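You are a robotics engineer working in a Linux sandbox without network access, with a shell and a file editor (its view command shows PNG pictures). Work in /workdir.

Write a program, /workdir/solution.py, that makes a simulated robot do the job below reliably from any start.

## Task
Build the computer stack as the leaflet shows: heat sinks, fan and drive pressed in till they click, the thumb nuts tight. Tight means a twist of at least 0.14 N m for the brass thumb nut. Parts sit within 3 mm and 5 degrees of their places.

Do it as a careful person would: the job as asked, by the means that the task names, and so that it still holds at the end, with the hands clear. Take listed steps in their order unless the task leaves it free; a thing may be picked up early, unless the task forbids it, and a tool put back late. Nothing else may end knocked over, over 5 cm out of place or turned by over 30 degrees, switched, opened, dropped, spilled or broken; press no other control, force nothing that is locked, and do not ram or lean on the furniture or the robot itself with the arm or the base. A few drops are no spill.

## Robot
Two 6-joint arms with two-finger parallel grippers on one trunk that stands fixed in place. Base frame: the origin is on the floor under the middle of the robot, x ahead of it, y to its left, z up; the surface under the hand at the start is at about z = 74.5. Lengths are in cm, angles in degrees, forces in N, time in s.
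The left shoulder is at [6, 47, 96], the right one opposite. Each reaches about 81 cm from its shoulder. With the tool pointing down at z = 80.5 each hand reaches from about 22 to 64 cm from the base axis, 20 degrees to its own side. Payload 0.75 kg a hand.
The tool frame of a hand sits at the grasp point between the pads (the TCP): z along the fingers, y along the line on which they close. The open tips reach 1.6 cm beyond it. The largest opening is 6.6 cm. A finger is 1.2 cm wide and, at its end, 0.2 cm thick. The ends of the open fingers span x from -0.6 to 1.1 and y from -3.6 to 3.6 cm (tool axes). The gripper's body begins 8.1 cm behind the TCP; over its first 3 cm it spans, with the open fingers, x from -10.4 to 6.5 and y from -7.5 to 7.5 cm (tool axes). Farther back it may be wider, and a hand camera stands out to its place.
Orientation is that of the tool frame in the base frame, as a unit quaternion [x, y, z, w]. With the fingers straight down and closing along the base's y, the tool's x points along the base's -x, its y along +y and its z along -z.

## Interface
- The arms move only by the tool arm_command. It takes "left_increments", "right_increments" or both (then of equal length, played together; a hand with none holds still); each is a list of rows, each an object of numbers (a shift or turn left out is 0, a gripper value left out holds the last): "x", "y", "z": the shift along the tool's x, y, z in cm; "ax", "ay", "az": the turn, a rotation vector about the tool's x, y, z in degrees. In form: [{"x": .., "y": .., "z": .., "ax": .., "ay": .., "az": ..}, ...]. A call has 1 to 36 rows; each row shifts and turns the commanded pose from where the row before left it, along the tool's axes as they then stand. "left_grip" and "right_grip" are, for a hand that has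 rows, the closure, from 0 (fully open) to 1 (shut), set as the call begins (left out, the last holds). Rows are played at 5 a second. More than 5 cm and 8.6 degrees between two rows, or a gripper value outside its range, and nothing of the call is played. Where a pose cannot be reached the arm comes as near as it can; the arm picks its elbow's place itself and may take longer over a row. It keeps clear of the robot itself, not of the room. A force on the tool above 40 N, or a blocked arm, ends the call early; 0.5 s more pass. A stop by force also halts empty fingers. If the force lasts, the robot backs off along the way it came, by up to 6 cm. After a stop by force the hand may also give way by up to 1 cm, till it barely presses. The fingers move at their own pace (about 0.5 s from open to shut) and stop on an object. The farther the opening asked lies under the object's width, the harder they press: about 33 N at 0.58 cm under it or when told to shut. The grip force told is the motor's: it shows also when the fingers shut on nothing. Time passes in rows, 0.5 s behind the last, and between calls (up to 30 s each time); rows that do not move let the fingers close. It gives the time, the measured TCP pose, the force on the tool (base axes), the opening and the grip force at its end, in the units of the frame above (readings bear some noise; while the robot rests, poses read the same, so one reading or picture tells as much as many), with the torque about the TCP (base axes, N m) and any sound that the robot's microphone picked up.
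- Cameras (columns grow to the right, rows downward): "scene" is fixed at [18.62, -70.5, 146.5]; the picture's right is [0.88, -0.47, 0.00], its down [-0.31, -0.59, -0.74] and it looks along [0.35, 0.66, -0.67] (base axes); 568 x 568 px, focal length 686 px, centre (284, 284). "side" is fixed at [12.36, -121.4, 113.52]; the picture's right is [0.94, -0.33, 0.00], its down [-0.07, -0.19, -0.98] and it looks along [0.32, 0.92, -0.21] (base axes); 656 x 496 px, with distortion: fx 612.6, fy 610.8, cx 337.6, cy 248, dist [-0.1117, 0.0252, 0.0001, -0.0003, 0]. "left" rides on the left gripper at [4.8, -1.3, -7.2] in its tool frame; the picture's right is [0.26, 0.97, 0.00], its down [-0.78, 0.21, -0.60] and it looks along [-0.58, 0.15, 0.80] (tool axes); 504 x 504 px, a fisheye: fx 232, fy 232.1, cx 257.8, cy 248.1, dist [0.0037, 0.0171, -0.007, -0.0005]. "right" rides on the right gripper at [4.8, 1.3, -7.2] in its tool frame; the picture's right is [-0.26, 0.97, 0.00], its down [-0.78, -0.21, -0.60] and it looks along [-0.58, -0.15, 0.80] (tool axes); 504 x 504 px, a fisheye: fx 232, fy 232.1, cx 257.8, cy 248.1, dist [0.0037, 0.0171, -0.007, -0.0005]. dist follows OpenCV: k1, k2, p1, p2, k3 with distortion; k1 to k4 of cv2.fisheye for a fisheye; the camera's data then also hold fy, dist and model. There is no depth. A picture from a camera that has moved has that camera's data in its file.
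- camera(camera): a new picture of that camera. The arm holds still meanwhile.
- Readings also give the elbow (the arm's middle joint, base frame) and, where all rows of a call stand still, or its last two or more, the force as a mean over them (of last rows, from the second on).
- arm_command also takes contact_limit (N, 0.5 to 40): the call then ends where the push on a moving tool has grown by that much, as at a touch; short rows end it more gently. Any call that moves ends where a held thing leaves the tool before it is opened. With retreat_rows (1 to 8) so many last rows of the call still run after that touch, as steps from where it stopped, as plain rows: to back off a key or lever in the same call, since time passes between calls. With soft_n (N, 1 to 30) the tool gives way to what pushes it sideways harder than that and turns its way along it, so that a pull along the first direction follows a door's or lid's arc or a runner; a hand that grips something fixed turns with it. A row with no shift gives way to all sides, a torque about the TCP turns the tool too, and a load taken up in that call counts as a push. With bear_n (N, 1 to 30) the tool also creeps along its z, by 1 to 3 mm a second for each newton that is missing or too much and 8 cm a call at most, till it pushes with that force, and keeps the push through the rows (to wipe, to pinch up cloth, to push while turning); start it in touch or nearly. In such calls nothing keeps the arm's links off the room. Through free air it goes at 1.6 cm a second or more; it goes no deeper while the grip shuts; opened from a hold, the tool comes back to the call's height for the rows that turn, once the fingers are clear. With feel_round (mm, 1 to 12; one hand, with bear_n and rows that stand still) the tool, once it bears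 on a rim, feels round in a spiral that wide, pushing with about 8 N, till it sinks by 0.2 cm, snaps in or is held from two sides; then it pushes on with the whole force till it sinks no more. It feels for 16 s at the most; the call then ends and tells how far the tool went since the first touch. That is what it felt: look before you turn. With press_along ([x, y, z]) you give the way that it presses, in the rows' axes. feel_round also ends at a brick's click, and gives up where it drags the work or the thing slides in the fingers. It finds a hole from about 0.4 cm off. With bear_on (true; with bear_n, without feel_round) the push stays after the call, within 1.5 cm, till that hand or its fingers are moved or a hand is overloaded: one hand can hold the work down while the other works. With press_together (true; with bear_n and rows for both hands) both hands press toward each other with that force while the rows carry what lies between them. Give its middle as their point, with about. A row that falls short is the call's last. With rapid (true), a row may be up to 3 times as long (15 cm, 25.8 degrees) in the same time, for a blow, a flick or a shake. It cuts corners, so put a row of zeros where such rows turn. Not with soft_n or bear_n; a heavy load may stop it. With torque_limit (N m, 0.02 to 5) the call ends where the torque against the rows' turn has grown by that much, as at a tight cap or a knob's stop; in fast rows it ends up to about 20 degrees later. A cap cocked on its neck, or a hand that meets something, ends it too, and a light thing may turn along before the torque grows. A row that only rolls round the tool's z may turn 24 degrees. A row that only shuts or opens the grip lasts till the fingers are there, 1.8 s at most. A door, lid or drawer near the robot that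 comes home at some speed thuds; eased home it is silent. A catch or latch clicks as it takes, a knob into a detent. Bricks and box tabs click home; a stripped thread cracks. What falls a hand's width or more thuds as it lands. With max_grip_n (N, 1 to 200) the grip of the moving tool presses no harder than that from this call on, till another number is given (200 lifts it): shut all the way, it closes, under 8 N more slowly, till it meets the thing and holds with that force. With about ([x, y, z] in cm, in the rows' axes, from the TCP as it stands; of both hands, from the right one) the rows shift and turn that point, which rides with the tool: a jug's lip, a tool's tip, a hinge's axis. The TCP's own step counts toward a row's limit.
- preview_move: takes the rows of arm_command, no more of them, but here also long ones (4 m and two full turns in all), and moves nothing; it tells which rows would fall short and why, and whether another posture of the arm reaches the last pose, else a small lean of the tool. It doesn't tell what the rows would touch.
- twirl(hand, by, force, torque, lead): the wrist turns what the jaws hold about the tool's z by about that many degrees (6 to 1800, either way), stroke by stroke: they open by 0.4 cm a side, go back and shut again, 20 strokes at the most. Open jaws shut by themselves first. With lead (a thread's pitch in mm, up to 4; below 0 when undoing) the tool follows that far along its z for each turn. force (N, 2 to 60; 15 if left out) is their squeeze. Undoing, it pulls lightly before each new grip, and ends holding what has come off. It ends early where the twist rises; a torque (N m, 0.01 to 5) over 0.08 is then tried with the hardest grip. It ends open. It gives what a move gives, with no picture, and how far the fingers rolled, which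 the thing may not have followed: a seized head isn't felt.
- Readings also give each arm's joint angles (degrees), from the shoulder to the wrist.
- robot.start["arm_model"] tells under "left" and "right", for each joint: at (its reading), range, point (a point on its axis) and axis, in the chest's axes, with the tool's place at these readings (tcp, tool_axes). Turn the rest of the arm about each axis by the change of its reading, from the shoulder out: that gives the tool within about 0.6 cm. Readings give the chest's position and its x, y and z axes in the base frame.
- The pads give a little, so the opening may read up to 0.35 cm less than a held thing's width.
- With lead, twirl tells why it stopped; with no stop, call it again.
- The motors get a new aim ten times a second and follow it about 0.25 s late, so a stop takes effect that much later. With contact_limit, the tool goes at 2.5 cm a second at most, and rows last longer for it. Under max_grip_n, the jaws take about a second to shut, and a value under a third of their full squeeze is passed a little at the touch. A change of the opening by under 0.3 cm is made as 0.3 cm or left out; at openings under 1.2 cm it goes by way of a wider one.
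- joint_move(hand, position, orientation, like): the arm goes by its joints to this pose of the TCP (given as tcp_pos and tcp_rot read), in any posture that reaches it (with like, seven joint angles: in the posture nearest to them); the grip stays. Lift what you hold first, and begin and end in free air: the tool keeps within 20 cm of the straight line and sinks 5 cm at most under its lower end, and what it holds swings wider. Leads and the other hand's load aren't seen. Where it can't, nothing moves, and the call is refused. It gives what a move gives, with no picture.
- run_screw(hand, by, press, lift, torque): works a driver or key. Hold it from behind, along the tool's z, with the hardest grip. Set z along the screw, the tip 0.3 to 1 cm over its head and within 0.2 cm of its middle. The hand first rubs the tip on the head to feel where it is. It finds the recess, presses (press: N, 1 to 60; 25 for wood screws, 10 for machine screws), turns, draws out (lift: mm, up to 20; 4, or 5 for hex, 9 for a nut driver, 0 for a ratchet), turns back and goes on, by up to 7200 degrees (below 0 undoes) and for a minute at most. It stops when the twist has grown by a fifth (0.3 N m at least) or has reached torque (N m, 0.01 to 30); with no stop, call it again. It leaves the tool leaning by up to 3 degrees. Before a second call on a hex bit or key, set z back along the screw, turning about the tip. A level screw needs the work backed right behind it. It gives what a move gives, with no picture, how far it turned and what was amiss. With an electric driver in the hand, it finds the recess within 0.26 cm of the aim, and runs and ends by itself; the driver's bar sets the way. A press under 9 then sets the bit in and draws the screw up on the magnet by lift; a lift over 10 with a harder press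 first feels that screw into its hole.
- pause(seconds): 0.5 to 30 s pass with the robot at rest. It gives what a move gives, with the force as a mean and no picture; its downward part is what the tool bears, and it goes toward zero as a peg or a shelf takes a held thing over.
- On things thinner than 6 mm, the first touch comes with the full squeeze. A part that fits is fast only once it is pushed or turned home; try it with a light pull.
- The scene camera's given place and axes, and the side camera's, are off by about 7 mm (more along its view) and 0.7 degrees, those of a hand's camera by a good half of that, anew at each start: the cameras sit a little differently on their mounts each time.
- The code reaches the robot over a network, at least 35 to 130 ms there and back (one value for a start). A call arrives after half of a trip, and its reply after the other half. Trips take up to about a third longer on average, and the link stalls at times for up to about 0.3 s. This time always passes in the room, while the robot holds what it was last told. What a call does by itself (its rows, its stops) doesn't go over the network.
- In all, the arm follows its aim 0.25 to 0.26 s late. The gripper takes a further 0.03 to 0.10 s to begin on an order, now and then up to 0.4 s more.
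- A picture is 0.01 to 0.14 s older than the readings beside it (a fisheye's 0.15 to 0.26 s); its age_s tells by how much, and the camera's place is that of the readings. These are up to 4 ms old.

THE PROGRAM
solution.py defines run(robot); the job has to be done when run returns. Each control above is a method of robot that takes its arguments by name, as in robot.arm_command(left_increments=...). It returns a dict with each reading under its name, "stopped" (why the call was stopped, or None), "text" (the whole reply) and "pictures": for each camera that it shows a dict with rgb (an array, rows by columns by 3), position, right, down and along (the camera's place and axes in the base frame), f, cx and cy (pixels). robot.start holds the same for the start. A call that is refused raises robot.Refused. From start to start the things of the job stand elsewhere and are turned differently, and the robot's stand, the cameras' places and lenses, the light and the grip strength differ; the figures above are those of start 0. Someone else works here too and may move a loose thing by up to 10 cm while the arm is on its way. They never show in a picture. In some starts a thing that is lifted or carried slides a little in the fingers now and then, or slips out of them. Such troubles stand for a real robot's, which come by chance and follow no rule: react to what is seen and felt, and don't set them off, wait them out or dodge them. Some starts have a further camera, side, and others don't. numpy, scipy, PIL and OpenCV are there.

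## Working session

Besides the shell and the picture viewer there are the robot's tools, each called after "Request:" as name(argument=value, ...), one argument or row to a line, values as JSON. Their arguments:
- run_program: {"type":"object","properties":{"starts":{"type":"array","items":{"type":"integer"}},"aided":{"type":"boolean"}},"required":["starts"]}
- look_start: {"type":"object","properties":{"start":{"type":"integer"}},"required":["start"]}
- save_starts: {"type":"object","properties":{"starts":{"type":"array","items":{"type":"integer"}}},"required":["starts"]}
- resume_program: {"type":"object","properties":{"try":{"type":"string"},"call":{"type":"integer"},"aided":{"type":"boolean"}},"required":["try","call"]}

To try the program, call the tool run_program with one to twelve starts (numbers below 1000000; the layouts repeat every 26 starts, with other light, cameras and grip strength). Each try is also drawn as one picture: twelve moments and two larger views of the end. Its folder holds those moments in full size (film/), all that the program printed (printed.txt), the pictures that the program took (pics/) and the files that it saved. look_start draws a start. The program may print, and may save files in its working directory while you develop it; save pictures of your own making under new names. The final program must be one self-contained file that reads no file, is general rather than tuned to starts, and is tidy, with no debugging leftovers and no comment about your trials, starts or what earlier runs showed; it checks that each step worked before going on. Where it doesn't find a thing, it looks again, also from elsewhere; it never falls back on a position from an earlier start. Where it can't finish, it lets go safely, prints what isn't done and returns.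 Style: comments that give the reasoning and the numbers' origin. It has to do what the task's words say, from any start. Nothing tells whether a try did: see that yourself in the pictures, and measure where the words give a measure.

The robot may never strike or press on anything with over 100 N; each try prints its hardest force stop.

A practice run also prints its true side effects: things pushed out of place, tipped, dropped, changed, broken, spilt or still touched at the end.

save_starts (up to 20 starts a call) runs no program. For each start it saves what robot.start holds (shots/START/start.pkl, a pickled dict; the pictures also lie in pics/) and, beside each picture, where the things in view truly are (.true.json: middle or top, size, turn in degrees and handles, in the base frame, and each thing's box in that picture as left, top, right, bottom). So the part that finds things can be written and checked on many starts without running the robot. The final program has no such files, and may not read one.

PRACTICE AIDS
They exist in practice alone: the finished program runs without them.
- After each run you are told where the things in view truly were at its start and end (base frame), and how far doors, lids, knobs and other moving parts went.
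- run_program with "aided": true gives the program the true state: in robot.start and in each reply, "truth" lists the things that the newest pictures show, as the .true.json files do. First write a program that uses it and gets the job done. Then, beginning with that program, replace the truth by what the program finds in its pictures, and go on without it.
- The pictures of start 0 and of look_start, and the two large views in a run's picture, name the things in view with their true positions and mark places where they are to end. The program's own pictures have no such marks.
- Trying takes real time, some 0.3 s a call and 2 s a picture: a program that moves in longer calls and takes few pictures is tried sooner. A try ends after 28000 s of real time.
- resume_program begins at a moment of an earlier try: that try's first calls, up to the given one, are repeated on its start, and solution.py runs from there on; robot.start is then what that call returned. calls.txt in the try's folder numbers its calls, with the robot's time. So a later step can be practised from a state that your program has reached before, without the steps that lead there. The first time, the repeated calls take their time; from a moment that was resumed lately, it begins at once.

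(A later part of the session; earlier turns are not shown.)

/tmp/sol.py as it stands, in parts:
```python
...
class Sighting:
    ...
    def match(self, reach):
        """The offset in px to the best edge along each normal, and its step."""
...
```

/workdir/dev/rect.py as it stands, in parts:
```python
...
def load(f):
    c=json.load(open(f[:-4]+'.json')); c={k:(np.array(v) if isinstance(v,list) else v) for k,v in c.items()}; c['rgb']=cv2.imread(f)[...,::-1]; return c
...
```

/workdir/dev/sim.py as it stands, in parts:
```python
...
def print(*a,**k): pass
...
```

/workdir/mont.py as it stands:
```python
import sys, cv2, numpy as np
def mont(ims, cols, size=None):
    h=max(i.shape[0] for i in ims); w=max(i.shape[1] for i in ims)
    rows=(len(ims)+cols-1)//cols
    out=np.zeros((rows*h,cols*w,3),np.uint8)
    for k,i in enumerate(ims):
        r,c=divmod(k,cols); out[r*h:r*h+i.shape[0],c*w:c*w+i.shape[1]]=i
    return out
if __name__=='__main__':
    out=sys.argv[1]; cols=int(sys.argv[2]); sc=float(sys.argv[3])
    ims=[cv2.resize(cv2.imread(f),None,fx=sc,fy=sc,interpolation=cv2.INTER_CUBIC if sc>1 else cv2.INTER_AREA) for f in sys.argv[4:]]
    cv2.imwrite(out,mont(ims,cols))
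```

```bash
cd /workdir && cat src/g_scene.py
```

```text
# ---------------------------------------------------------------------------
# The scene: the table's top and the things on it
# ---------------------------------------------------------------------------

CELL = 0.25
GRID = np.dstack([*np.meshgrid(np.arange(16, 92, CELL), np.arange(-56, 72, CELL))])
NUDGE = spread([0.6, 0.6, 0.02], [0.1, 0.1, 5])


def cells(points):
    return (np.asarray(points)[..., :2] - GRID[0, 0]) / CELL


def at_cells(layer, points):
    index = np.clip(np.rint(cells(points)), 0, np.array(layer.shape[1::-1]) - 1).astype(int)
    return layer[index[..., 1], index[..., 0]]


def raise_heights(heights, model, where):
    """Enters a model's solids into a layer of heights above the table."""
    for corners in model.corners():
        corners = apply(where, corners)
        first = np.maximum(np.floor(cells(corners).min(0)), 0).astype(int)
        last = np.ceil(cells(corners).max(0)).astype(int) + 1
        window = heights[first[1]:max(last[1], 0), first[0]:max(last[0], 0)]
        if window.size:
            inside = fill_hull(np.zeros(window.shape, np.uint8), cells(corners) - first)
            np.maximum(window, inside * (corners[:, 2].max() - TABLE), out=window)
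    return heights


class Floor:
    """Where the table is bare, how far this work place reaches and what else stands on it."""

    def __init__(self, views, things):
        bare, white, yellow = np.zeros((3, *GRID.shape[:2]), bool)
        for overhead in map(Overhead, views):
            bare |= self._on_grid(overhead, overhead.bare)
            white |= self._on_grid(overhead, overhead.grey & (overhead.value > 1.2))
            yellow |= self._on_grid(overhead, overhead.classes["warm"])
        leaflet = self._leaflet(bare, white)
        # Yellow tape bounds the work place. It ends 2.5 cm short of the table's edge.
        pieces = ndimage.label(opened(bare & ~yellow & (leaflet == 0), 1.6 / CELL))[0]
        before_robot = pieces[np.abs(GRID - (38, 5)).max(-1) < 12]
        own = np.isin(pieces, before_robot[before_robot > 0])
        own = fill_hull(np.zeros(own.shape, np.uint8), cells(GRID[own])) > 0
        self.top = fill_hull(np.zeros(own.shape, np.uint8), cells(GRID[pieces > 0])) > 0
        self.top &= ~grown(~self.top, 0.5 / CELL)
        self.station = grown(own, 3.5 / CELL) & (leaflet < 1)
        footprints = np.zeros(own.shape, np.float32)
        for thing in things:
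            if thing.on_table or (thing.kind is MAIN and thing.middle[2] < TABLE + 1.25):
                raise_heights(footprints, thing.model, thing.pose)
        clear = own & (bare | grown(footprints > 0, 1.0 / CELL))
        # Whatever else covers the table is the rack or the peg plate, 1.5 cm high at most.
        self.heights = np.maximum(1.5 * opened(~clear, 0.3 / CELL), leaflet).astype(np.float32)
        self.own = own

    def clear(self, overhead):
        """Frees the table that has come to light from under a thing."""
        bare = self._on_grid(overhead, overhead.bare)
        self.heights[bare & self.own & (self.heights == 1.5)] = 0

    @staticmethod
    def _on_grid(overhead, layer):
        source = overhead.pixels(np.dstack([GRID, np.full(GRID.shape[:2], TABLE)]))
        return cv2.remap(layer.astype(np.uint8), source.astype(np.float32), None,
                         cv2.INTER_NEAREST) > 0

    @staticmethod
    def _leaflet(bare, white):
        """The heights of the leaflet: 42 cm wide and 28 high, rising at up to 70 degrees.

        Its foot is the line with bare table before it and white paper behind it.
        """
        offsets = np.dstack([*np.meshgrid(*[np.arange(-92, 93) * CELL] * 2)])
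        best = (-np.inf,)
        for yaw in np.arange(-40, 41, 2.5):
            depth, across = (offsets @ about_z(yaw)[:2, :2]).transpose(2, 0, 1)
            before, behind = ((np.abs(across) < 21) & (np.abs(depth - middle) < 0.75)
                              for middle in (-0.75, 0.75))
            score = sum(cv2.filter2D(layer.astype(np.float32), -1, kernel.astype(np.float32),
                                     borderType=cv2.BORDER_CONSTANT)
                        for layer, kernel in ((bare, before - 1.0 * behind), (white, behind)))
            score[GRID[..., 0] < 45] = 0
            best = max(best, (score.max(), yaw, score.argmax()))
        _, yaw, cell = best
        depth, across = ((GRID - GRID.reshape(-1, 2)[cell]) @ about_z(yaw)[:2, :2]).T
        return (np.clip(2.7 * (depth + 0.3), 0, 28) * (np.abs(across) < 23)).T


class Scene:
    """Keeps the map up to date from the views."""

    def __init__(self, arms):
        self.map, self.floor = Map(arms), None
        self.models = {kind: kind.model for kind in KINDS}
        self.set_built(0)

    def set_built(self, count):
        """Takes the parts of so many steps into the frame's model."""
        self.built, self.models[FRAME] = count, frame_model()
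        self.loose = {kind: kind.count for kind in KINDS}
        for kind, place, _ in STEPS[:count]:
            self.models[FRAME].include(kind.model, *place)
            self.loose[kind] -= 1
        for frame in self.all_of(FRAME):
            frame.model = self.models[FRAME]

    def all_of(self, *kinds):
        return [thing for thing in self.map.things if thing.kind in kinds]

    def lacks(self, kind):
        """Whether a loose thing of this kind isn't on the map."""
        return sum(not thing.misses for thing in self.all_of(kind)) < self.loose[kind]

    def covers(self, view, place, radius, but=None):
        """The things that may hide some of a ball from the camera."""
        eye = view.camera[:3, 3]
        found = [(view.load.model, view.tool @ view.load.pose)] if view.load else []
        for thing in self.map.things:
            share = np.clip((thing.middle - eye) @ unit(place - eye), 0, length(place - eye))
            gap = length(eye + share * unit(place - eye) - thing.middle)
            if thing is not but and gap < radius + thing.radius:
                found.append((thing.model, thing.pose))
        return found

    def track(self, view, thing):
        """Finds a known thing again. Returns None if too little of it can show in the view."""
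        covers = self.covers(view, thing.middle, thing.radius, thing)
        fit = self.map.fit(view, thing, covers)
        sighting = fit.sighting()[0]
        if sighting.weights.sum() < min(0.5 * sighting.whole, 70):
            return None
        fit.search()
        found = fit.support > (0.35 if thing.kind is NUT else 0.42) and fit.surprise < 16
        if not found or fit.support < 0.6:
            # It may have been nudged, which mustn't be taken for an error of the arm.
            wider = self.map.fit(view, thing, covers, NUDGE).search()
            if wider.support > (fit.support + 0.1 if found else 0.55) and wider.surprise < 16:
                self.map.loosen(thing, NUDGE)
                fit, found = wider, True
                NOTE("nudged", thing.kind.name, fit, fit.twist)  #DEV
        NOTE("track", thing.kind.name, fit, found)  #DEV
        if found:
            self.map.accept(view, thing, fit)
        thing.misses = 0 if found else thing.misses + 1
        return found

    def update(self, view, search=False, reach=40):
        """Tracks the things in view, the large first, as they correct the camera's pose best.

        If one is missing, or on request, the view is searched for things not on the map.
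        """
        eye = view.camera[:3, 3]
        for thing in sorted(self.map.things, key=lambda thing: -thing.radius):
            if length(thing.middle - eye) < reach and self.track(view, thing) is False:
                search = True
        if search:
            self.discover(view)

    def confirm(self, view, thing):
        """Whether a close view shows the thing about where the map has it."""
        thing.misses += 1
        self.update(view, reach=max(24, length(thing.middle - view.camera[:3, 3]) + 1))
        return not thing.misses and thing in self.map.things

    def _forget(self, overhead):
        """A missed thing stays an obstacle until its place is seen bare or it is found anew."""
        for thing in [thing for thing in self.map.things if thing.misses]:
            shape = overhead.silhouette(thing.model, thing.pose)
            if not self.lacks(thing.kind) or (
                    np.count_nonzero(overhead.bare & shape) > 0.75 * np.count_nonzero(shape)):
                self.map.remove(thing)

    def discover(self, view):
        """Adds the things to the map that the view shows and the map lacks."""
        overhead = Overhead(view, self.floor)
        hidden = np.zeros_like(overhead.free)
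        for thing in self.map.things:
            if not thing.misses:
                hidden |= overhead.silhouette(thing.model, thing.pose)
        if view.load:
            hidden |= overhead.silhouette(view.load.model, view.tool @ view.load.pose)
        for kind in KINDS:
            if not self.loose[kind] or (kind.count == 1 and not self.lacks(kind)):
                continue
            for blob in overhead.blobs(kind, grown(hidden, 0.2 * overhead.scale)):
                place = overhead.places(blob.hull.mean(0), 1.0)
                if not at_cells(self.floor.station, place):
                    continue
                visible = overhead.free & ~hidden
                fit = recognise(kind, self.models[kind], blob, visible)
                if fit is None:
                    continue
                where = overhead.camera @ fit.pose
                overlap = blob.overlap(kind.model, where, visible)
                NOTE("new", kind.name, fit, overlap, blob.hue, where[:3, 3])  #DEV
                # Shadows that pass for parts reach about 0.55 in support and 0.65 in overlap.
                if fit.support < (max(0.5, 1.35 - overlap) if kind in SMALL_PARTS else 0.55):
                    continue
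                hidden |= overhead.silhouette(fit.model, where)
                if fit.expected > 0.7 * fit.sighting()[0].whole:
                    self._enter(view, overhead, kind, fit)
                    if kind.count == 1:
                        break
        self._forget(overhead)
        self.floor.clear(overhead)

    def _enter(self, view, overhead, kind, fit):
        """Puts a newly found thing on the map, resting as it must."""
        where, eye = view.camera @ fit.pose, view.camera[:3, 3]
        shape = overhead.silhouette(kind.model, overhead.camera @ fit.pose)
        foot = overhead.pixels((overhead.camera @ fit.pose)[:3, 3])
        ring = cv2.circle(np.zeros(shape.shape, np.uint8), np.rint(foot).astype(int).tolist(),
                          round((length(kind.size[:2]) / 2 + 0.8) * overhead.scale), 1, -1) > 0
        ring &= overhead.free & ~grown(shape, 0.5 * overhead.scale)
        on_table = kind is FRAME or (
            kind not in BOARDS and np.count_nonzero(overhead.bare & ring) >= 0.08 * ring.sum())
        thing = Thing(kind, fit.model, where, on_table)
        if kind is MAIN:
            doubt = spread([3, 3, 1], 15)
        else:
            ray = thing.middle - eye
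            level = (kind.size[0] if thing.lying else kind.size[2]) / 2 + (
                0 if on_table else RACK if kind in BOARDS else 0.6)
            axis = unit(where[:3, 2] * (1, 1, 0)) if thing.lying else UP
            thing.pose = pose(swing(where[:3, 2], axis) @ where[:3, :3],
                              eye + ray * (TABLE + level - eye[2]) / ray[2]
                              - axis * kind.size[2] / 2)
            doubt = spread([3, 3, 0.02], [0.2, 0.2, 15]) if on_table else spread(
                [3, 3, 0.4], [1.5, 1.5, 15])
        for lost in [lost for lost in self.map.things if lost.misses]:
            if (lost.kind is kind or lost.kind in SMALL_PARTS) and (
                    length(lost.middle - thing.middle) < 1.5):
                self.map.remove(lost)
        self.map.add(thing, doubt)
        again = self.map.fit(view, thing)
        again.twist = to_twist(inverse(again.guess) @ fit.pose)
        self.map.accept(view, thing, again.refine())

    def take_in(self, views):
        """Maps the table and everything on it from a round of views."""
        self.floor = Floor(views, [])
        for view in views:
            self.update(view, search=True)
            view.picture.gradients.clear()
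        # The things have shown how the arms err, so the floor now comes out truer.
        self.floor = Floor(views, self.map.things)
        for thing in list(self.map.things):
            if not at_cells(self.floor.station, thing.middle):
                self.map.remove(thing)
```

```bash
cd /workdir
cat dev/sim.py; grep -avE ' (move|track|new|load)' runs/021_start44/notes.txt | cut -c1-170 | head -20; python mont.py v/a.png 2 1.0 shots/18/pics/000_scene.png shots/18/pics/000_left.png
```

```text
# kinematic dry run of the planning on saved maps (/tmp/maps)
exec(open('/workdir/dev/core.py').read())
from multiprocessing import Pool
class Dry(Job):
    def __init__(s,name):
        st=pickle.load(open(f'/tmp/maps/{name}.pkl','rb')); r=Replay(name); r.Refused=KeyError
        super().__init__(r); s.out=[]; sc=s.scene; K={k.name:k for k in KINDS}; s.ims=[]
        for n,p,o,m,b in st['things']: sc.map.add(Thing(K[n],sc.models[K[n]],p,o),spread(.1,1))
        sc.floor=Floor.__new__(Floor); sc.floor.__dict__.update(st['floor'])
        class A(Arm):
            tool=property(lambda a:a.at); opening=property(lambda a:a.w)
        for a in s.arms: a.__class__=A; a.at=pose(DOWN,PARKING[a.hand]); a.w=6.6
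    def follow_hints(s): pass
    def survey(s): raise KeyError
    def pick(s,t,keep_out=NOWHERE,place=None):
        g=s.plan_grasp(t,keep_out,place); a=g.arm; a.at,a.w=g.tool,g.width-.15
        a.load=Load(t,inverse(g.tool)@t.pose,a.w); s.scene.map.remove(t); lean=angle_between(g.tool[:3,2],-UP)
        if g.cost>3 or lean>5: s.out.append(f"{a.hand[0]}{t.kind.name[:2]}{lean:.0f}/{g.cost:.0f}")
        return a
    def set_down(s,a,keep_out=NOWHERE):
        sp=best_resting_place(s.scene,a,keep_out) or best_resting_place(s.scene,a)
        if sp is None: s.out.append('NOROOM'); a.load=None; raise Trouble('no room')
        w=sp.tool@a.load.pose; s.scene.map.add(Thing(a.load.kind,a.load.model,w,True),spread(.1,1)); a.load=None; a.at=sp.tool; s.out[-1:]=[''.join(s.out[-1:])+f'>{sp.cost:.0f}']
    def pull(s,f,p):
        w=p.way*min(1,9/length(p.way)); f.pose=pulled(f.pose,apply(inverse(f.pose)@p.grasp.tool,(PAD_X,0,TIP))[:2],w); s.out.append(f'PULL{length(p.way):.0f}/{p.cost:.0f}')
    def do_step(s,i):
        kind,place,_=STEPS[i]
        if not i: s.ims.append(floor_im(s.scene)); s.prepare(); s.ims.append(floor_im(s.scene)); s.out.append('|')
        if s.scene.all_of(kind):
            s.fetch(kind,place); o=best_seat(s.builder,s.builder.load,s.find(FRAME),place,Obstacles(s.scene)); s.builder.load=None
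            if o is None or o.cost>25: s.out.append(f'SEAT{i}:{o and round(o.cost)}')
        else: s.out.append(f'none{i}')
        s.scene.set_built(i+1)
_print=print
def print(*a,**k): pass
def one(name):
    d=Dry(name); t0=time.time()
    for i in range(len(STEPS)):
        if not d.attempt(i): d.out.append(f'FAIL{i}'+str([t.middle[:2].round(0) for t in d.scene.all_of(STEPS[i][0])][:1])); d.scene.set_built(i+1)
    _print(name,'%.0fs'%(time.time()-t0),' '.join(d.out),flush=True)
    return label(np.hstack([i[30:,60:] for i in d.ims[:2]]),name)
if __name__=='__main__' and 'NOMAIN' not in globals():
  names=sys.argv[1:] or sorted(os.path.basename(f)[:-4] for f in glob.glob('/tmp/maps/*.pkl'))
  with Pool(2) as p: grid(p.map(one,names,1),3)
32 t49 nudged drive sup 0.64 exp 86 sur 1 [ 0.47  0.22 -0.09][-0.1 -0.1 -0.1]
32 t49 step 0
32 t49 prepare (array([-25.97,   1.18,   0.  ]), np.float64(61.70491449695507)) ['drive', 'long spacer', 'long spacer'] False 16.04
35 t90 grasp left drive [40.84 -1.06 75.12] 0.25 0.05
39 t95 closed 4.09 4.20 [-0.03  0.04  0.17][-0.3  0.1  0.1] True
43 t101 rest left drive [31.  29.5 74.5] 0.03
49 t109 prepare (array([-23.07,   9.63,   0.  ]), np.float64(1079.409361068847)) ['add-on board', 'top panel', 'long spacer', 'long spacer'] False 16.22
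51 t120 grasp left add-on board [38.43 18.98 76.26] 0.00 0.46
55 t125 settle 3 0.08 [-0.08  0.01 -0.06]
57 t128 closed 5.78 5.90 [ 0.01 -0.02  0.  ][-0. -0. -0.] True
59 t129 trouble there is no room to set the add-on board down
59 t129 trouble there is no room to set the add-on board down
59 t129 trouble there is no room to set the add-on board down
59 t129 trouble there is no room to set the add-on board down
59 t129 trouble there is no room to set the add-on board down
59 t129 trouble there is no room to set the add-on board down
59 t129 step 0
59 t129 trouble there is no room to set the add-on board down
59 t129 trouble there is no room to set the add-on board down
59 t129 trouble there is no room to set the add-on board down
```

View /workdir/v/a.png

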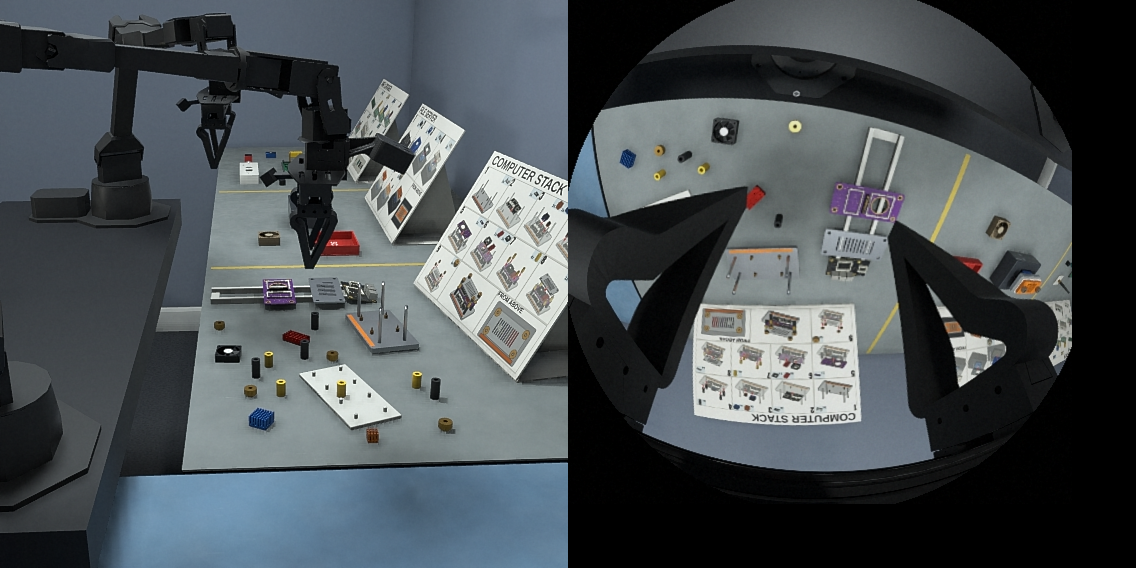

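```bash
cd /workdir && cat > dev/events.py <<'E'
# jumps of things that no hand is near (moved by someone, or dropped)
import pickle,glob,sys,numpy as np
for f in sys.argv[1:]:
    L=pickle.load(open(f+'/log.pkl','rb')); hist=[]; tcp={}; near=[]
    last=None; out=[]; hands=[]
    for n,(name,a,r) in enumerate(L):
        if 'left_tcp_pos' in r: hands.append((n,np.array([r['left_tcp_pos'],r['right_tcp_pos']]),r['time']))
        T=r.get('truth')
        if not T: continue
        if last is None: last={}
        for k in set(x['name'] for x in T):
            now=[x for x in T if x['name']==k]; old=last.get(k,[])
            for x in now:
                c=np.array(x['centre'])
                d=[np.linalg.norm(c-o['centre']) for o in old]
                if old and min(d)>1.5 and not any(np.linalg.norm(h[1]-c,axis=1).min()<(9 if 'board' in k or 'frame' in k or 'panel' in k else 4.5) for h in hands[-2:]):
                    gone=[o for o in old if min(np.linalg.norm(np.array(o['centre'])-y['centre']) for y in now)>1.5 and np.linalg.norm(c-o['centre'])<14]
                    if gone: out.append(f"{n} t{hands[-1][2]:.0f} {k} {gone[0]['centre']} {gone[0]['yaw']:.0f}/{gone[0]['tilt']} -> {x['centre']} {x['yaw']:.0f}/{x['tilt']} hand {min(np.linalg.norm(hands[-1][1]-c,axis=1)):.0f}")
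            last[k]=now+[o for o in old if len(now)<len(old) and min(np.linalg.norm(np.array(o['centre'])-y['centre']) for y in now)>1.5][:len(old)-len(now)]
    print(f,*out[:4],sep='\n   ')
E
python dev/events.py runs/013* runs/020* runs/021* 2>&1 | cut -c1-150; grep -n "RACK" src/*.py | head
```

```text
runs/013_start17
runs/013_start2
runs/013_start21
   725 t1229 short spacer [50.5, 21.9, 79.8] -31/0 -> [51.3, 20.6, 79.8] -35/0 hand 6
runs/020_start30
runs/020_start38
runs/020_start40
runs/020_start43
   67 t147 short spacer [43.5, -14.4, 75.6] 121/0 -> [38.3, -9.3, 75.6] 124/0 hand 9
runs/020_start45
   88 t172 small heat sink [28.9, -13.8, 75.2] -48/0 -> [31.3, -5.0, 75.2] -68/0 hand 10
runs/020_start48
runs/021_start30
   374 t649 small fan [37.5, 21.0, 77.8] -87/0 -> [41.9, 18.5, 75.1] -61/0 hand 10
runs/021_start38
runs/021_start39
   114 t236 stack frame [46.8, 11.5, 78.2] 49/0 -> [43.6, 13.6, 78.2] 20/0 hand 12
   114 t236 main board [46.8, 11.5, 77.1] 49/0 -> [43.6, 13.7, 77.1] 20/0 hand 12
runs/021_start40
   660 t1129 long spacer [33.4, 13.5, 77.1] 114/0 -> [35.1, 3.9, 77.1] 79/0 hand 7
   660 t1129 long spacer [33.4, 13.5, 77.1] 114/0 -> [41.4, 14.0, 77.1] 100/0 hand 12
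   660 t1129 finned drive [35.9, 10.8, 79.4] -85/0 -> [38.8, 11.7, 79.4] -101/0 hand 9
   660 t1129 small fan [36.3, 5.9, 79.4] -175/0 -> [37.8, 6.8, 79.4] 169/0 hand 5
runs/021_start41
runs/021_start42
   930 t1625 long spacer [47.3, 10.8, 77.1] 107/0 -> [44.9, 9.9, 77.1] 95/0 hand 13
   930 t1625 long spacer [47.3, 10.8, 77.1] 107/0 -> [40.8, 8.3, 77.1] 67/0 hand 13
   930 t1625 finned drive [43.8, 12.1, 79.4] -58/0 -> [41.7, 11.9, 79.4] -70/0 hand 9
   930 t1625 short spacer [43.6, 8.4, 79.8] -148/0 -> [40.7, 8.4, 79.9] -160/0 hand 12
runs/021_start44
runs/021_start45
   647 t1104 long spacer [47.3, 19.2, 77.1] 159/0 -> [47.5, 21.5, 78.1] 166/10 hand 7
   647 t1104 long spacer [47.3, 19.2, 77.1] 159/0 -> [39.2, 14.1, 78.1] 159/10 hand 10
   647 t1104 long spacer [47.3, 19.2, 77.1] 159/0 -> [44.6, 24.8, 77.3] 38/10 hand 7
   647 t1104 finned drive [39.4, 16.2, 79.4] -144/0 -> [39.7, 17.9, 79.9] -137/10 hand 6
runs/021_start46
   103 t211 short spacer [44.9, -8.1, 75.6] 169/0 -> [37.8, -7.8, 75.2] -89/90 hand 12
   750 t1342 long spacer [45.9, 9.5, 77.1] -132/0 -> [46.1, 11.2, 77.1] -118/0 hand 6
   750 t1342 long spacer [45.9, 9.5, 77.1] -132/0 -> [36.9, 4.7, 77.1] 113/0 hand 12
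   750 t1342 short spacer [35.4, 5.5, 79.9] 78/0 -> [36.9, 4.7, 79.9] 92/0 hand 11
runs/021_start47
runs/021_start49
src/f_finder.py:5:RACK = 1.2   # the height on which the long boards wait
src/f_finder.py:169:    middle, yaw, long, wide = blob.rectangle(RACK)
src/g_scene.py:226:                0 if on_table else RACK if kind in BOARDS else 0.6)
```

```bash
cd /workdir && cat src/e_map.py src/f_finder.py
```

```text
# ---------------------------------------------------------------------------
# The map: where the things are and how the arms err, in one Kalman filter
# ---------------------------------------------------------------------------

# How far the joints' readings may be off, from the shoulder to the wrist. The task gives
# 2 to 6 degrees at the fingertips; fits show that the two rolling joints bring most of it.
OFFSET_DOUBT = np.array([1.5, 0.4, 0.4, 3.0, 0.8, 3.0]) * DEG


class View:
    """A picture from a hand's camera, with the fingers marked as hiding the room."""

    def __init__(self, arm, shot):
        self.arm, self.read_joints = arm, arm.joints - arm.offsets
        self.load = arm.load
        self.picture = picture = Picture(shot)
        to_camera, shares = inverse(arm.mount), np.linspace(0, 1, 5)[:, None]
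        for hull in finger_hulls(arm.opening):
            points = hull[:, None, None] + (hull[None, :, None] - hull[:, None, None]) * shares
            pixels = picture.project(apply(to_camera, points.reshape(-1, 3)))
            picture.cover(cv2.convexHull(pixels.astype(np.float32))[:, 0], margin=2)
        # The gripper's body fills the picture from 72 degrees off the fingers' direction.
        picture.free[picture.all_rays() @ arm.mount[2, :3] < 0.3] = 0

    @property
    def tool(self):
        return self.arm.forward(self.read_joints + self.arm.offsets)[0]

    @property
    def camera(self):
        return self.tool @ self.arm.mount

    def pixels(self, points):
        return self.picture.project(apply(inverse(self.camera), points))


class Thing:
    """The frame or a loose part, with its true pose in the base frame."""

    def __init__(self, kind, model, where, on_table=False):
        self.kind, self.model, self.pose, self.on_table = kind, model, where, on_table
        self.radius = length(kind.size) / 2
        self.misses = self.setbacks = 0   # views that didn't show it; failed tries to take it

    @property
    def middle(self):
        return apply(self.pose, self.kind.size[2] / 2 * UP)

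    @property
    def lying(self):
        return abs(self.pose[2, 2]) < 0.6


class Load:
    """A thing in the fingers, with its pose in the tool's axes."""

    def __init__(self, thing, where, width):
        self.kind, self.model, self.pose, self.width = thing.kind, thing.model, where, width
        # The closing fingers square the part and bring it to their middle.
        if self.kind.period:
            face = np.abs(where[1, :2]).argmax()
            across = where[:3, face] * np.sign(where[1, face])
        else:
            across = unit((0, 1, 0) - where[1, 2] * where[:3, 2])
        held = apply(where, (-0.85, -2.1, 1.0) if self.kind is MAIN else (0, 0, 0))
        square = pose(swing(across, (0, 1, 0)))
        self.pose = shift(held[0], 0, held[2]) @ square @ shift(*-held) @ where
        if self.kind in SPACERS and self.pose[2, 2] > 0:
            # Either end of a tube may be its top.
            self.pose = self.pose @ pose(np.diag([1, -1, -1]), self.kind.size[2] * UP)

    @property
    def sits_well(self):
        """Whether it can be built in as it is held. A nut must lie on the wrist's axis."""
        lean = angle_between(self.pose[:3, 2], -UP)
        if self.kind is NUT:
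            return lean < 4 and abs(self.pose[0, 3]) < 0.25
        return lean < (35 if self.kind in BOARDS else 9)

    def inspect(self, view):
        """Measures how the thing sits in the fingers. It may have slid or turned there."""
        mount, best = view.arm.mount, None
        for doubt in (spread([0.08, 0.05, 0.07], [1.0, 1.5, 1.0]),
                      spread([0.3, 0.06, 0.3], [2, 6, 2]), spread([0.6, 0.08, 0.6], [3, 14, 3])):
            fit = Fit(view.picture, self.model, inverse(mount) @ self.pose,
                      in_own_axes(doubt, self.pose)).search()
            if best is None or fit.merit > best.merit + 0.08 * best.expected:
                best = fit
        NOTE("load", self.kind.name, best, to_twist(mount @ best.pose @ inverse(self.pose)), (mount @ best.pose)[:3, 3])  #DEV
        if best.support > 0.33:
            self.pose = mount @ best.pose
        return best.support > 0.33


class Map:
    """Twelve unknowns for each arm (joint offsets, camera mount) and six for each thing."""

    def __init__(self, arms):
        self.arms, self.things = list(arms), []
        # The fingers fix the camera's mount to 0.2 mm at their tips, but less well its turn.
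        own = block_diag(np.diag(OFFSET_DOUBT ** 2), spread(0.02, 0.25))
        self.covariance = block_diag(*[own] * len(self.arms))

    def _slot(self, thing):
        first = 12 * len(self.arms) + 6 * self.things.index(thing)
        return slice(first, first + 6)

    def add(self, thing, doubt):
        self.things.append(thing)
        self.covariance = block_diag(self.covariance, in_own_axes(doubt, thing.pose))
        return thing

    def remove(self, thing):
        slot = self._slot(thing)
        self.covariance = np.delete(np.delete(self.covariance, slot, 0), slot, 1)
        self.things.remove(thing)

    def loosen(self, thing, doubt):
        slot = self._slot(thing)
        self.covariance[slot, slot] += in_own_axes(doubt, thing.pose)

    def _slopes(self, view, thing):
        """How the thing's twist, as the camera sees it, depends on the unknowns."""
        tool, jacobian = view.arm.forward(view.read_joints + view.arm.offsets)
        causes = np.c_[jacobian, block_diag(tool[:3, :3], tool[:3, :3])]
        causes[:3] += np.cross(causes[3:].T, thing.pose[:3, 3] - tool[:3, 3]).T
        slopes = np.zeros((6, len(self.covariance)))
        first = 12 * self.arms.index(view.arm)
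        slopes[:, first:first + 12] = -block_diag(*[thing.pose[:3, :3].T] * 2) @ causes
        slopes[:, self._slot(thing)] = np.eye(6)
        return slopes

    def fit(self, view, thing, covers=(), more=np.zeros((6, 6))):
        """A fit that is to search as widely as the map doubts the thing's pose, and more."""
        slopes, to_camera = self._slopes(view, thing), inverse(view.camera)
        # The calibrated arm still errs by 0.3 mm and 0.1 degrees from picture to picture.
        scatter = 0.03 + 0.1 * DEG * max(length(apply(to_camera, thing.middle)) - 10, 0)
        doubt = slopes @ self.covariance @ slopes.T + spread(scatter, 0.12)
        doubt += in_own_axes(more, thing.pose)
        covers = [(model, to_camera @ where) for model, where in covers]
        return Fit(view.picture, thing.model, to_camera @ thing.pose, doubt, covers)

    def accept(self, view, thing, fit):
        """Takes what the fit has learnt into all the unknowns."""
        gain = self.covariance @ self._slopes(view, thing).T @ fit.prior
        change = gain @ fit.twist
        self.covariance -= gain @ (fit.doubt - fit.covariance) @ gain.T
        self.covariance = (self.covariance + self.covariance.T) / 2
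        for arm, part in zip(self.arms, change[:12 * len(self.arms)].reshape(-1, 12)):
            arm.offsets = arm.offsets + part[:6]
            arm.mount = squared_up(from_twist(part[6:]) @ arm.mount)
        for each in self.things:
            each.pose = squared_up(each.pose @ from_twist(change[self._slot(each)]))
# ---------------------------------------------------------------------------
# Finding things that are not on the map yet
# ---------------------------------------------------------------------------

RACK = 1.2   # the height on which the long boards wait


def disc(radius):
    size = 2 * max(round(radius), 1) + 1
    return cv2.getStructuringElement(cv2.MORPH_ELLIPSE, (size, size))


def grown(mask, radius):
    return cv2.dilate(mask.astype(np.uint8), disc(radius)) > 0


def closed(mask, radius):
    return cv2.morphologyEx(mask.astype(np.uint8), cv2.MORPH_CLOSE, disc(radius)) > 0


def opened(mask, radius):
    return cv2.morphologyEx(mask.astype(np.uint8), cv2.MORPH_OPEN, disc(radius)) > 0


def fill_hull(image, pixels, value=1):
    hull = cv2.convexHull(np.clip(pixels, -5000, 5000).astype(np.float32))
    cv2.fillConvexPoly(image, np.rint(hull * 16).astype(np.int32), value, shift=4)
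    return image


class Overhead:
    """A view redrawn as a camera in its place would see it looking straight down.

    Columns run along the base's x and rows along its y. The pixels are sorted
    into classes by their colour relative to the grey table's.
    """

    HALF, FOCAL = 300, 210.0   # to 55 degrees from the vertical, about as fine as the fisheye

    def __init__(self, view, floor=None):
        self.view, self.camera = view, view.camera
        self.eye = self.camera[:3, 3]
        self.scale = self.FOCAL / (self.eye[2] - TABLE)
        grid = np.indices((2 * self.HALF,) * 2, np.float32)[::-1].transpose(1, 2, 0)
        rays = np.dstack([grid - self.HALF, np.full(grid.shape[:2], -self.FOCAL, np.float32)])
        source = view.picture.project(rays @ self.camera[:3, :3].astype(np.float32))
        self.free = view.picture.is_free(source)
        ground = self.places(grid, 0)
        rgb = view.picture.colours(source).clip(1, 255)
        if view.arm.tint is None:
            # The middle of the table's near side, where the first picture is taken.
            middle = np.abs(ground[..., :2] - (36, 5)).max(-1) < 12
            view.arm.tint = np.median(rgb[self.free & middle], 0)
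        hue, saturation, value = cv2.split(cv2.cvtColor(rgb / view.arm.tint, cv2.COLOR_RGB2HSV))
        self.hue = wrap(hue)
        self.grey = self.free & (saturation < 0.13)
        # The white leaflet, which stands beyond x = 56, mustn't set the measure of brightness.
        table = self.grey & (ground[..., 0] < 56)
        self.value = value = value / np.median(value[table | ~table.any()])
        # Shadows are wide and soft, so darkness is judged against a median over 14 cm.
        coarse = (np.where(self.free, value, 1)[::5, ::5].clip(0, 1.1) * 200).astype(np.uint8)
        around = cv2.resize(cv2.medianBlur(coarse, min(2 * int(1.4 * self.scale) + 1, 61)),
                            value.shape) / 200
        coloured = self.free & (saturation > 0.27) & (saturation * value > 0.12)
        self.classes = {name: coloured & (self.hue > low) & (self.hue <= high)
                        for name, low, high in (("warm", 12, 72), ("red", -18, 12),
                                                ("blue", -170, -125), ("purple", -110, -35))}
        self.classes["dark"] = self.free & (value < 0.62 * around) & ~coloured
        if floor:
            # It is also dark beyond the table's edge.
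            self.classes["dark"] &= at_cells(floor.top, ground)
        self.slope = np.dstack([cv2.Sobel(np.log(value + 0.15), -1, *order, scale=1 / 8)
                                for order in ((1, 0), (0, 1))]) * opened(self.free, 2)[..., None]
        self.steepness = np.linalg.norm(self.slope, axis=-1)
        self.classes["striped"] = self._striped() & ~coloured
        self.bare = self._bare()

    def pixels(self, points):
        below = np.maximum(self.eye[2] - points[..., 2:], 1)
        return self.HALF + self.FOCAL * (points[..., :2] - self.eye[:2]) / below

    def places(self, pixels, height):
        """Where the pixels' rays meet a level above the table."""
        flat = (pixels - self.HALF) / self.FOCAL * (self.eye[2] - TABLE - height) + self.eye[:2]
        return np.concatenate([flat, np.full_like(flat[..., :1], TABLE + height)], -1)

    def _striped(self):
        """Fields of parallel lines, such as the panel's slots."""
        x, y = (self.slope / (self.steepness[..., None] + 0.02)).transpose(2, 0, 1)
        xx, xy, yy = (cv2.GaussianBlur(product, (0, 0), 0.35 * self.scale)
                      for product in (x * x, x * y, y * y))
        aligned = np.hypot(xx - yy, 2 * xy)
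        return opened((aligned > 0.6 * (xx + yy)) & (aligned > 0.2), 1.1 * self.scale)

    def _bare(self):
        """Large even areas of the table's colour.

        The white peg plate is too bright for it, or in a shadow, brighter than the table beside it.
        """
        even = self.grey & (cv2.blur(self.steepness, (3, 3)) < 0.035)
        _, labels, stats, _ = cv2.connectedComponentsWithStats(opened(even, 1).astype(np.uint8))
        sizes, bare = stats[1:, cv2.CC_STAT_AREA], np.zeros_like(even)
        square = np.ones((int(3 * self.scale),) * 2, np.uint8)
        for label in 1 + np.argsort(-sizes)[:np.count_nonzero(sizes > 40 * self.scale ** 2)]:
            area = labels == label
            inner, outer = (mask & (cv2.dilate(other.astype(np.uint8), square) > 0)
                            for mask, other in ((area, bare), (bare, area)))
            stands_out = inner.any() and outer.any() and (
                np.median(self.value[inner]) > 1.14 * np.median(self.value[outer]))
            if 0.5 < np.median(self.value[area]) < 1.2 and not stands_out:
                bare |= area
        return bare

    def silhouette(self, model, where):
        image = np.zeros(self.free.shape, np.uint8)
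        for corners in model.corners():
            fill_hull(image, self.pixels(apply(where, corners)))
        return image > 0

    def blobs(self, kind, hidden):
        """The patches of a kind's class, closed over the gaps that fins and sockets leave."""
        gap = 0.6 if kind in (MAIN, ADDON) else 0.25
        mask = opened(closed(self.classes[kind.colour] & ~hidden, gap * self.scale), 1)
        count, labels, stats, _ = cv2.connectedComponentsWithStats(mask.astype(np.uint8))
        return [Blob(self, labels == label) for label in range(1, count)
                if stats[label, cv2.CC_STAT_AREA] > 0.8 * self.scale ** 2]


class Blob:
    """A patch of one class in an overhead view."""

    def __init__(self, overhead, mask):
        self.overhead, self.mask = overhead, mask
        self.pixels = cv2.findNonZero(mask.astype(np.uint8))[:, 0].astype(np.float32)
        self.hue = np.median(overhead.hue[mask])
        self.hull = cv2.convexHull(self.pixels)[:, 0]
        self.area = cv2.contourArea(self.hull) / overhead.scale ** 2

    def rectangle(self, height):
        """The middle, heading, length and width of the rectangle round it on a level."""
        flat = self.overhead.places(self.hull, height)[:, :2].astype(np.float32)
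        middle, sides, angle = cv2.minAreaRect(flat)
        return (np.r_[middle, TABLE + height], angle + 90 * (sides[1] > sides[0]),
                max(sides), min(sides))

    def overlap(self, model, where, visible):
        """Shared over joint area of its hull and a model's visible silhouette."""
        shape = self.overhead.silhouette(model, where)
        own = fill_hull(np.zeros(shape.shape, np.uint8), self.hull) > 0
        if np.count_nonzero(shape & visible) < 0.7 * np.count_nonzero(shape):
            return 0.0
        return np.count_nonzero(shape & own & visible) / np.count_nonzero((shape | own) & visible)


def frame_guesses(blob):
    """The orange stripe is 13.2 x 0.7 cm; the plate lies to either side of it."""
    middle, yaw, long, wide = blob.rectangle(PLATE_TOP)
    if not (8 < long < 16 and wide < 3):
        return []
    # Brass studs may widen the blob, but most of its pixels are the stripe's.
    along = pose(about_z(yaw), middle)
    across = apply(inverse(along), blob.overhead.places(blob.pixels, PLATE_TOP))[:, 1]
    return [along @ pose(about_z(flip), (0, np.median(across), 0)) @ shift(0, 3.645, -PLATE_TOP)
            for flip in (0, 180)]


def board_guesses(kind, blob):
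    """The purple board shows whole, the panel by its field of slots (7.3 x 3.3 cm)."""
    middle, yaw, long, wide = blob.rectangle(RACK)
    longs, wides = ((9, 15), (4.5, 8)) if kind is ADDON else ((5, 14), (2.2, 7.5))
    if not (longs[0] < long < longs[1] and wides[0] < wide < wides[1]):
        return []
    return [pose(about_z(yaw + flip), middle) for flip in range(0, kind.period, 180)]


def main_guesses(blob, tilt):
    """The main board may lean on something, and may form one blob with a dark neighbour."""
    level = max(0.6, 3.3 * np.sin(tilt * DEG))
    middle, yaw, long, wide = blob.rectangle(level + 0.3)
    if not (6.5 < long < 16 and 3.8 < wide < 12):
        return []
    return [pose(about_z(yaw + spin) @ turn(about_z(way) @ (tilt * DEG, 0, 0)), middle - 0.3 * UP)
            for spin in range(0, 360, 18) for way in range(0, 360, 45 if tilt else 360)]


def part_guesses(kind, blob, visible, lying):
    """The resting pose whose silhouette covers the blob best, if it does so well."""
    width, depth, height = kind.size
    if not 0.5 * width * depth < blob.area < 1.4 * (width + 0.3) * (depth + 1.5 * height):
        return []
    rests = [(about_z(yaw), height / 2) for yaw in range(0, max(kind.period, 1), 10)]
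    if lying:
        rests = [(about_z(yaw) @ turn((0, np.pi / 2, 0)), width / 2) for yaw in range(0, 180, 15)]
    moments = cv2.moments(blob.hull)
    centre = np.array([moments["m10"], moments["m01"]]) / moments["m00"]
    guesses = [pose(rotation, blob.overhead.places(centre, level)) @ shift(z=-height / 2)
               for rotation, level in rests]
    overlaps = np.array([blob.overlap(kind.model, guess, visible) for guess in guesses])
    return [guesses[overlaps.argmax()]] if overlaps.max() > 0.55 else []


def best_fit(overhead, model, guesses, doubt):
    """The best fit from among some guesses, or None."""
    to_camera = inverse(overhead.camera)
    fits = [Fit(overhead.view.picture, model, to_camera @ guess, in_own_axes(doubt, guess))
            for guess in guesses]
    if len(fits) > 6:
        fits = sorted(fits, key=lambda fit: -fit.candidates(1)[0][0])[:6]
    return max((fit.search() for fit in fits), key=lambda fit: fit.merit, default=None)


def recognise(kind, model, blob, visible):
    """The best fit of a kind to a blob, or None."""
    if not kind.hues[0] <= blob.hue <= kind.hues[1]:
        return None
    if kind is FRAME:
        rounds, doubt = [frame_guesses(blob)], spread([1.0, 0.3, 0.5], [3, 3, 2])
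    elif kind is MAIN:
        rounds, doubt = [main_guesses(blob, tilt) for tilt in (0, 15, 30)], spread(0.6, [6, 6, 4])
    elif kind in BOARDS:
        rounds, doubt = [board_guesses(kind, blob)], spread([0.8, 0.4, 0.6], [3, 3, 4])
    else:
        rounds = (part_guesses(kind, blob, visible, lying)
                  for lying in range(1 + (not kind.period)))
        doubt = spread(0.25, [2.5, 2.5, 7])
    # The likelier poses come first, and a later one has to fit clearly better.
    best = None
    for guesses in rounds:
        fit = best_fit(blob.overhead, model, guesses, doubt)
        if fit and (best is None or fit.support > best.support + 0.1):
            best = fit
        if best and best.support > 0.62:
            break
    return best
```

```bash
cd /workdir && cat > dev/stat.py <<'E'
import sys,re,collections,numpy as np
S=collections.defaultdict(list); G=collections.defaultdict(list); T=collections.Counter()
for f in sys.argv[1:]:
    for l in open(f+'/notes.txt',errors='ignore'):
        m=re.match(r'\d+ t\d+ check (.*) sup (\S+) exp (\S+) sur \S+ \[(.*?)\]\[(.*?)\]',l)
        if m: S[m[1]].append([float(m[2]),float(m[3])]+[float(x) for x in m[4].split()])
        m=re.match(r'\d+ t\d+ gap (\D*) (\S+) (\S+)$',l)
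        if m: G[m[1],m[3]].append(float(m[2]))
        m=re.match(r'\d+ t\d+ trouble (.*)',l)
        if m: T[m[1]]+=1
np.set_printoptions(precision=2,suppress=True,linewidth=150)
for k,v in S.items():
    v=np.array(v); ok=v[v[:,0]>.35]; print('%-16s'%k,len(v),'low',np.sort(v[:,0])[:5],'med %.2f exp %.0f'%tuple(np.median(v[:,:2],0)),'off',ok[:,2:].mean(0),ok[:,2:].std(0))
for k,v in sorted(G.items()): print(k,len(v),'over',sum(x>float(k[1]) for x in v),np.percentile(v,[0,50,75,90,100]))
print(T)
E
python dev/stat.py runs/021_start{30,38,40,41,42,47,49,46}
```

```text
main board       8 low [0.81 0.82 0.82 0.83 0.84] med 0.83 exp 286 off [-0.    0.01 -0.02] [0.03 0.03 0.03]
large heat sink  8 low [0.52 0.69 0.72 0.79 0.8 ] med 0.80 exp 49 off [-0.02  0.03  0.13] [0.03 0.05 0.06]
small heat sink  25 low [0.66 0.67 0.72 0.73 0.75] med 0.82 exp 28 off [-0.05 -0.03  0.07] [0.05 0.04 0.03]
long spacer      24 low [0.68 0.69 0.7  0.72 0.73] med 0.80 exp 42 off [-0.01  0.01 -0.11] [0.16 0.07 0.08]
add-on board     6 low [0.67 0.71 0.79 0.8  0.82] med 0.80 exp 348 off [ 0.01 -0.   -0.05] [0.01 0.02 0.01]
fan              6 low [0.66 0.69 0.75 0.77 0.82] med 0.76 exp 84 off [0.   0.04 0.12] [0.03 0.03 0.05]
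drive            6 low [0.79 0.8  0.84 0.89 0.91] med 0.86 exp 57 off [ 0.02  0.05 -0.02] [0.06 0.03 0.04]
short spacer     24 low [0.43 0.45 0.53 0.57 0.57] med 0.61 exp 37 off [ 0.01  0.02 -0.16] [0.07 0.05 0.04]
top panel        6 low [0.65 0.68 0.7  0.73 0.85] med 0.71 exp 235 off [-0.    0.02  0.01] [0.02 0.02 0.03]
thumb nut        61 low [0.4  0.44 0.48 0.48 0.55] med 0.69 exp 40 off [-0.02  0.03 -0.03] [0.06 0.06 0.15]
nut              202 low [0.   0.01 0.06 0.08 0.12] med 0.69 exp 40 off [-0.07  0.07 -0.03] [0.15 0.15 0.05]
('add-on board', '0.28') 6 over 0 [-0.18 -0.09  0.07  0.16  0.2 ]
('add-on board', '0.50') 12 over 0 [-0.13 -0.02  0.12  0.16  0.17]
('drive', '0.30') 6 over 0 [-0.03 -0.01  0.    0.11  0.22]
('fan', '0.30') 6 over 0 [-0.03  0.05  0.06  0.08  0.11]
('large heat sink', '0.30') 9 over 1 [0.13 0.16 0.16 0.26 0.43]
('long spacer', '0.28') 42 over 15 [-0.32  0.13  0.35  0.49  0.58]
('long spacer', '0.50') 53 over 3 [-0.2  -0.02  0.13  0.41  0.65]
('main board', '0.30') 8 over 0 [0.02 0.04 0.04 0.06 0.07]
('short spacer', '0.28') 28 over 4 [-0.29  0.01  0.09  0.35  0.44]
('short spacer', '0.50') 48 over 0 [-0.3  -0.01  0.09  0.17  0.26]
('small heat sink', '0.30') 8 over 0 [-0.07  0.01  0.08  0.13  0.14]
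('thumb nut', '0.50') 21 over 0 [0.16 0.29 0.34 0.36 0.37]
('top panel', '0.50') 6 over 0 [-0.02 -0.01  0.01  0.11  0.2 ]
Counter({"the small heat sink didn't click": 19, "the thumb nut can't be brought to its place as it is held": 6, "the frame isn't where it was": 2, 'unseen thumb nut': 2, "the long spacer isn't where it was": 1, 'the fan slipped out of the fingers': 1, "the thumb nut isn't where it was": 1, "the main board isn't where it was": 1, "the thumb nut doesn't get tight": 1})
```

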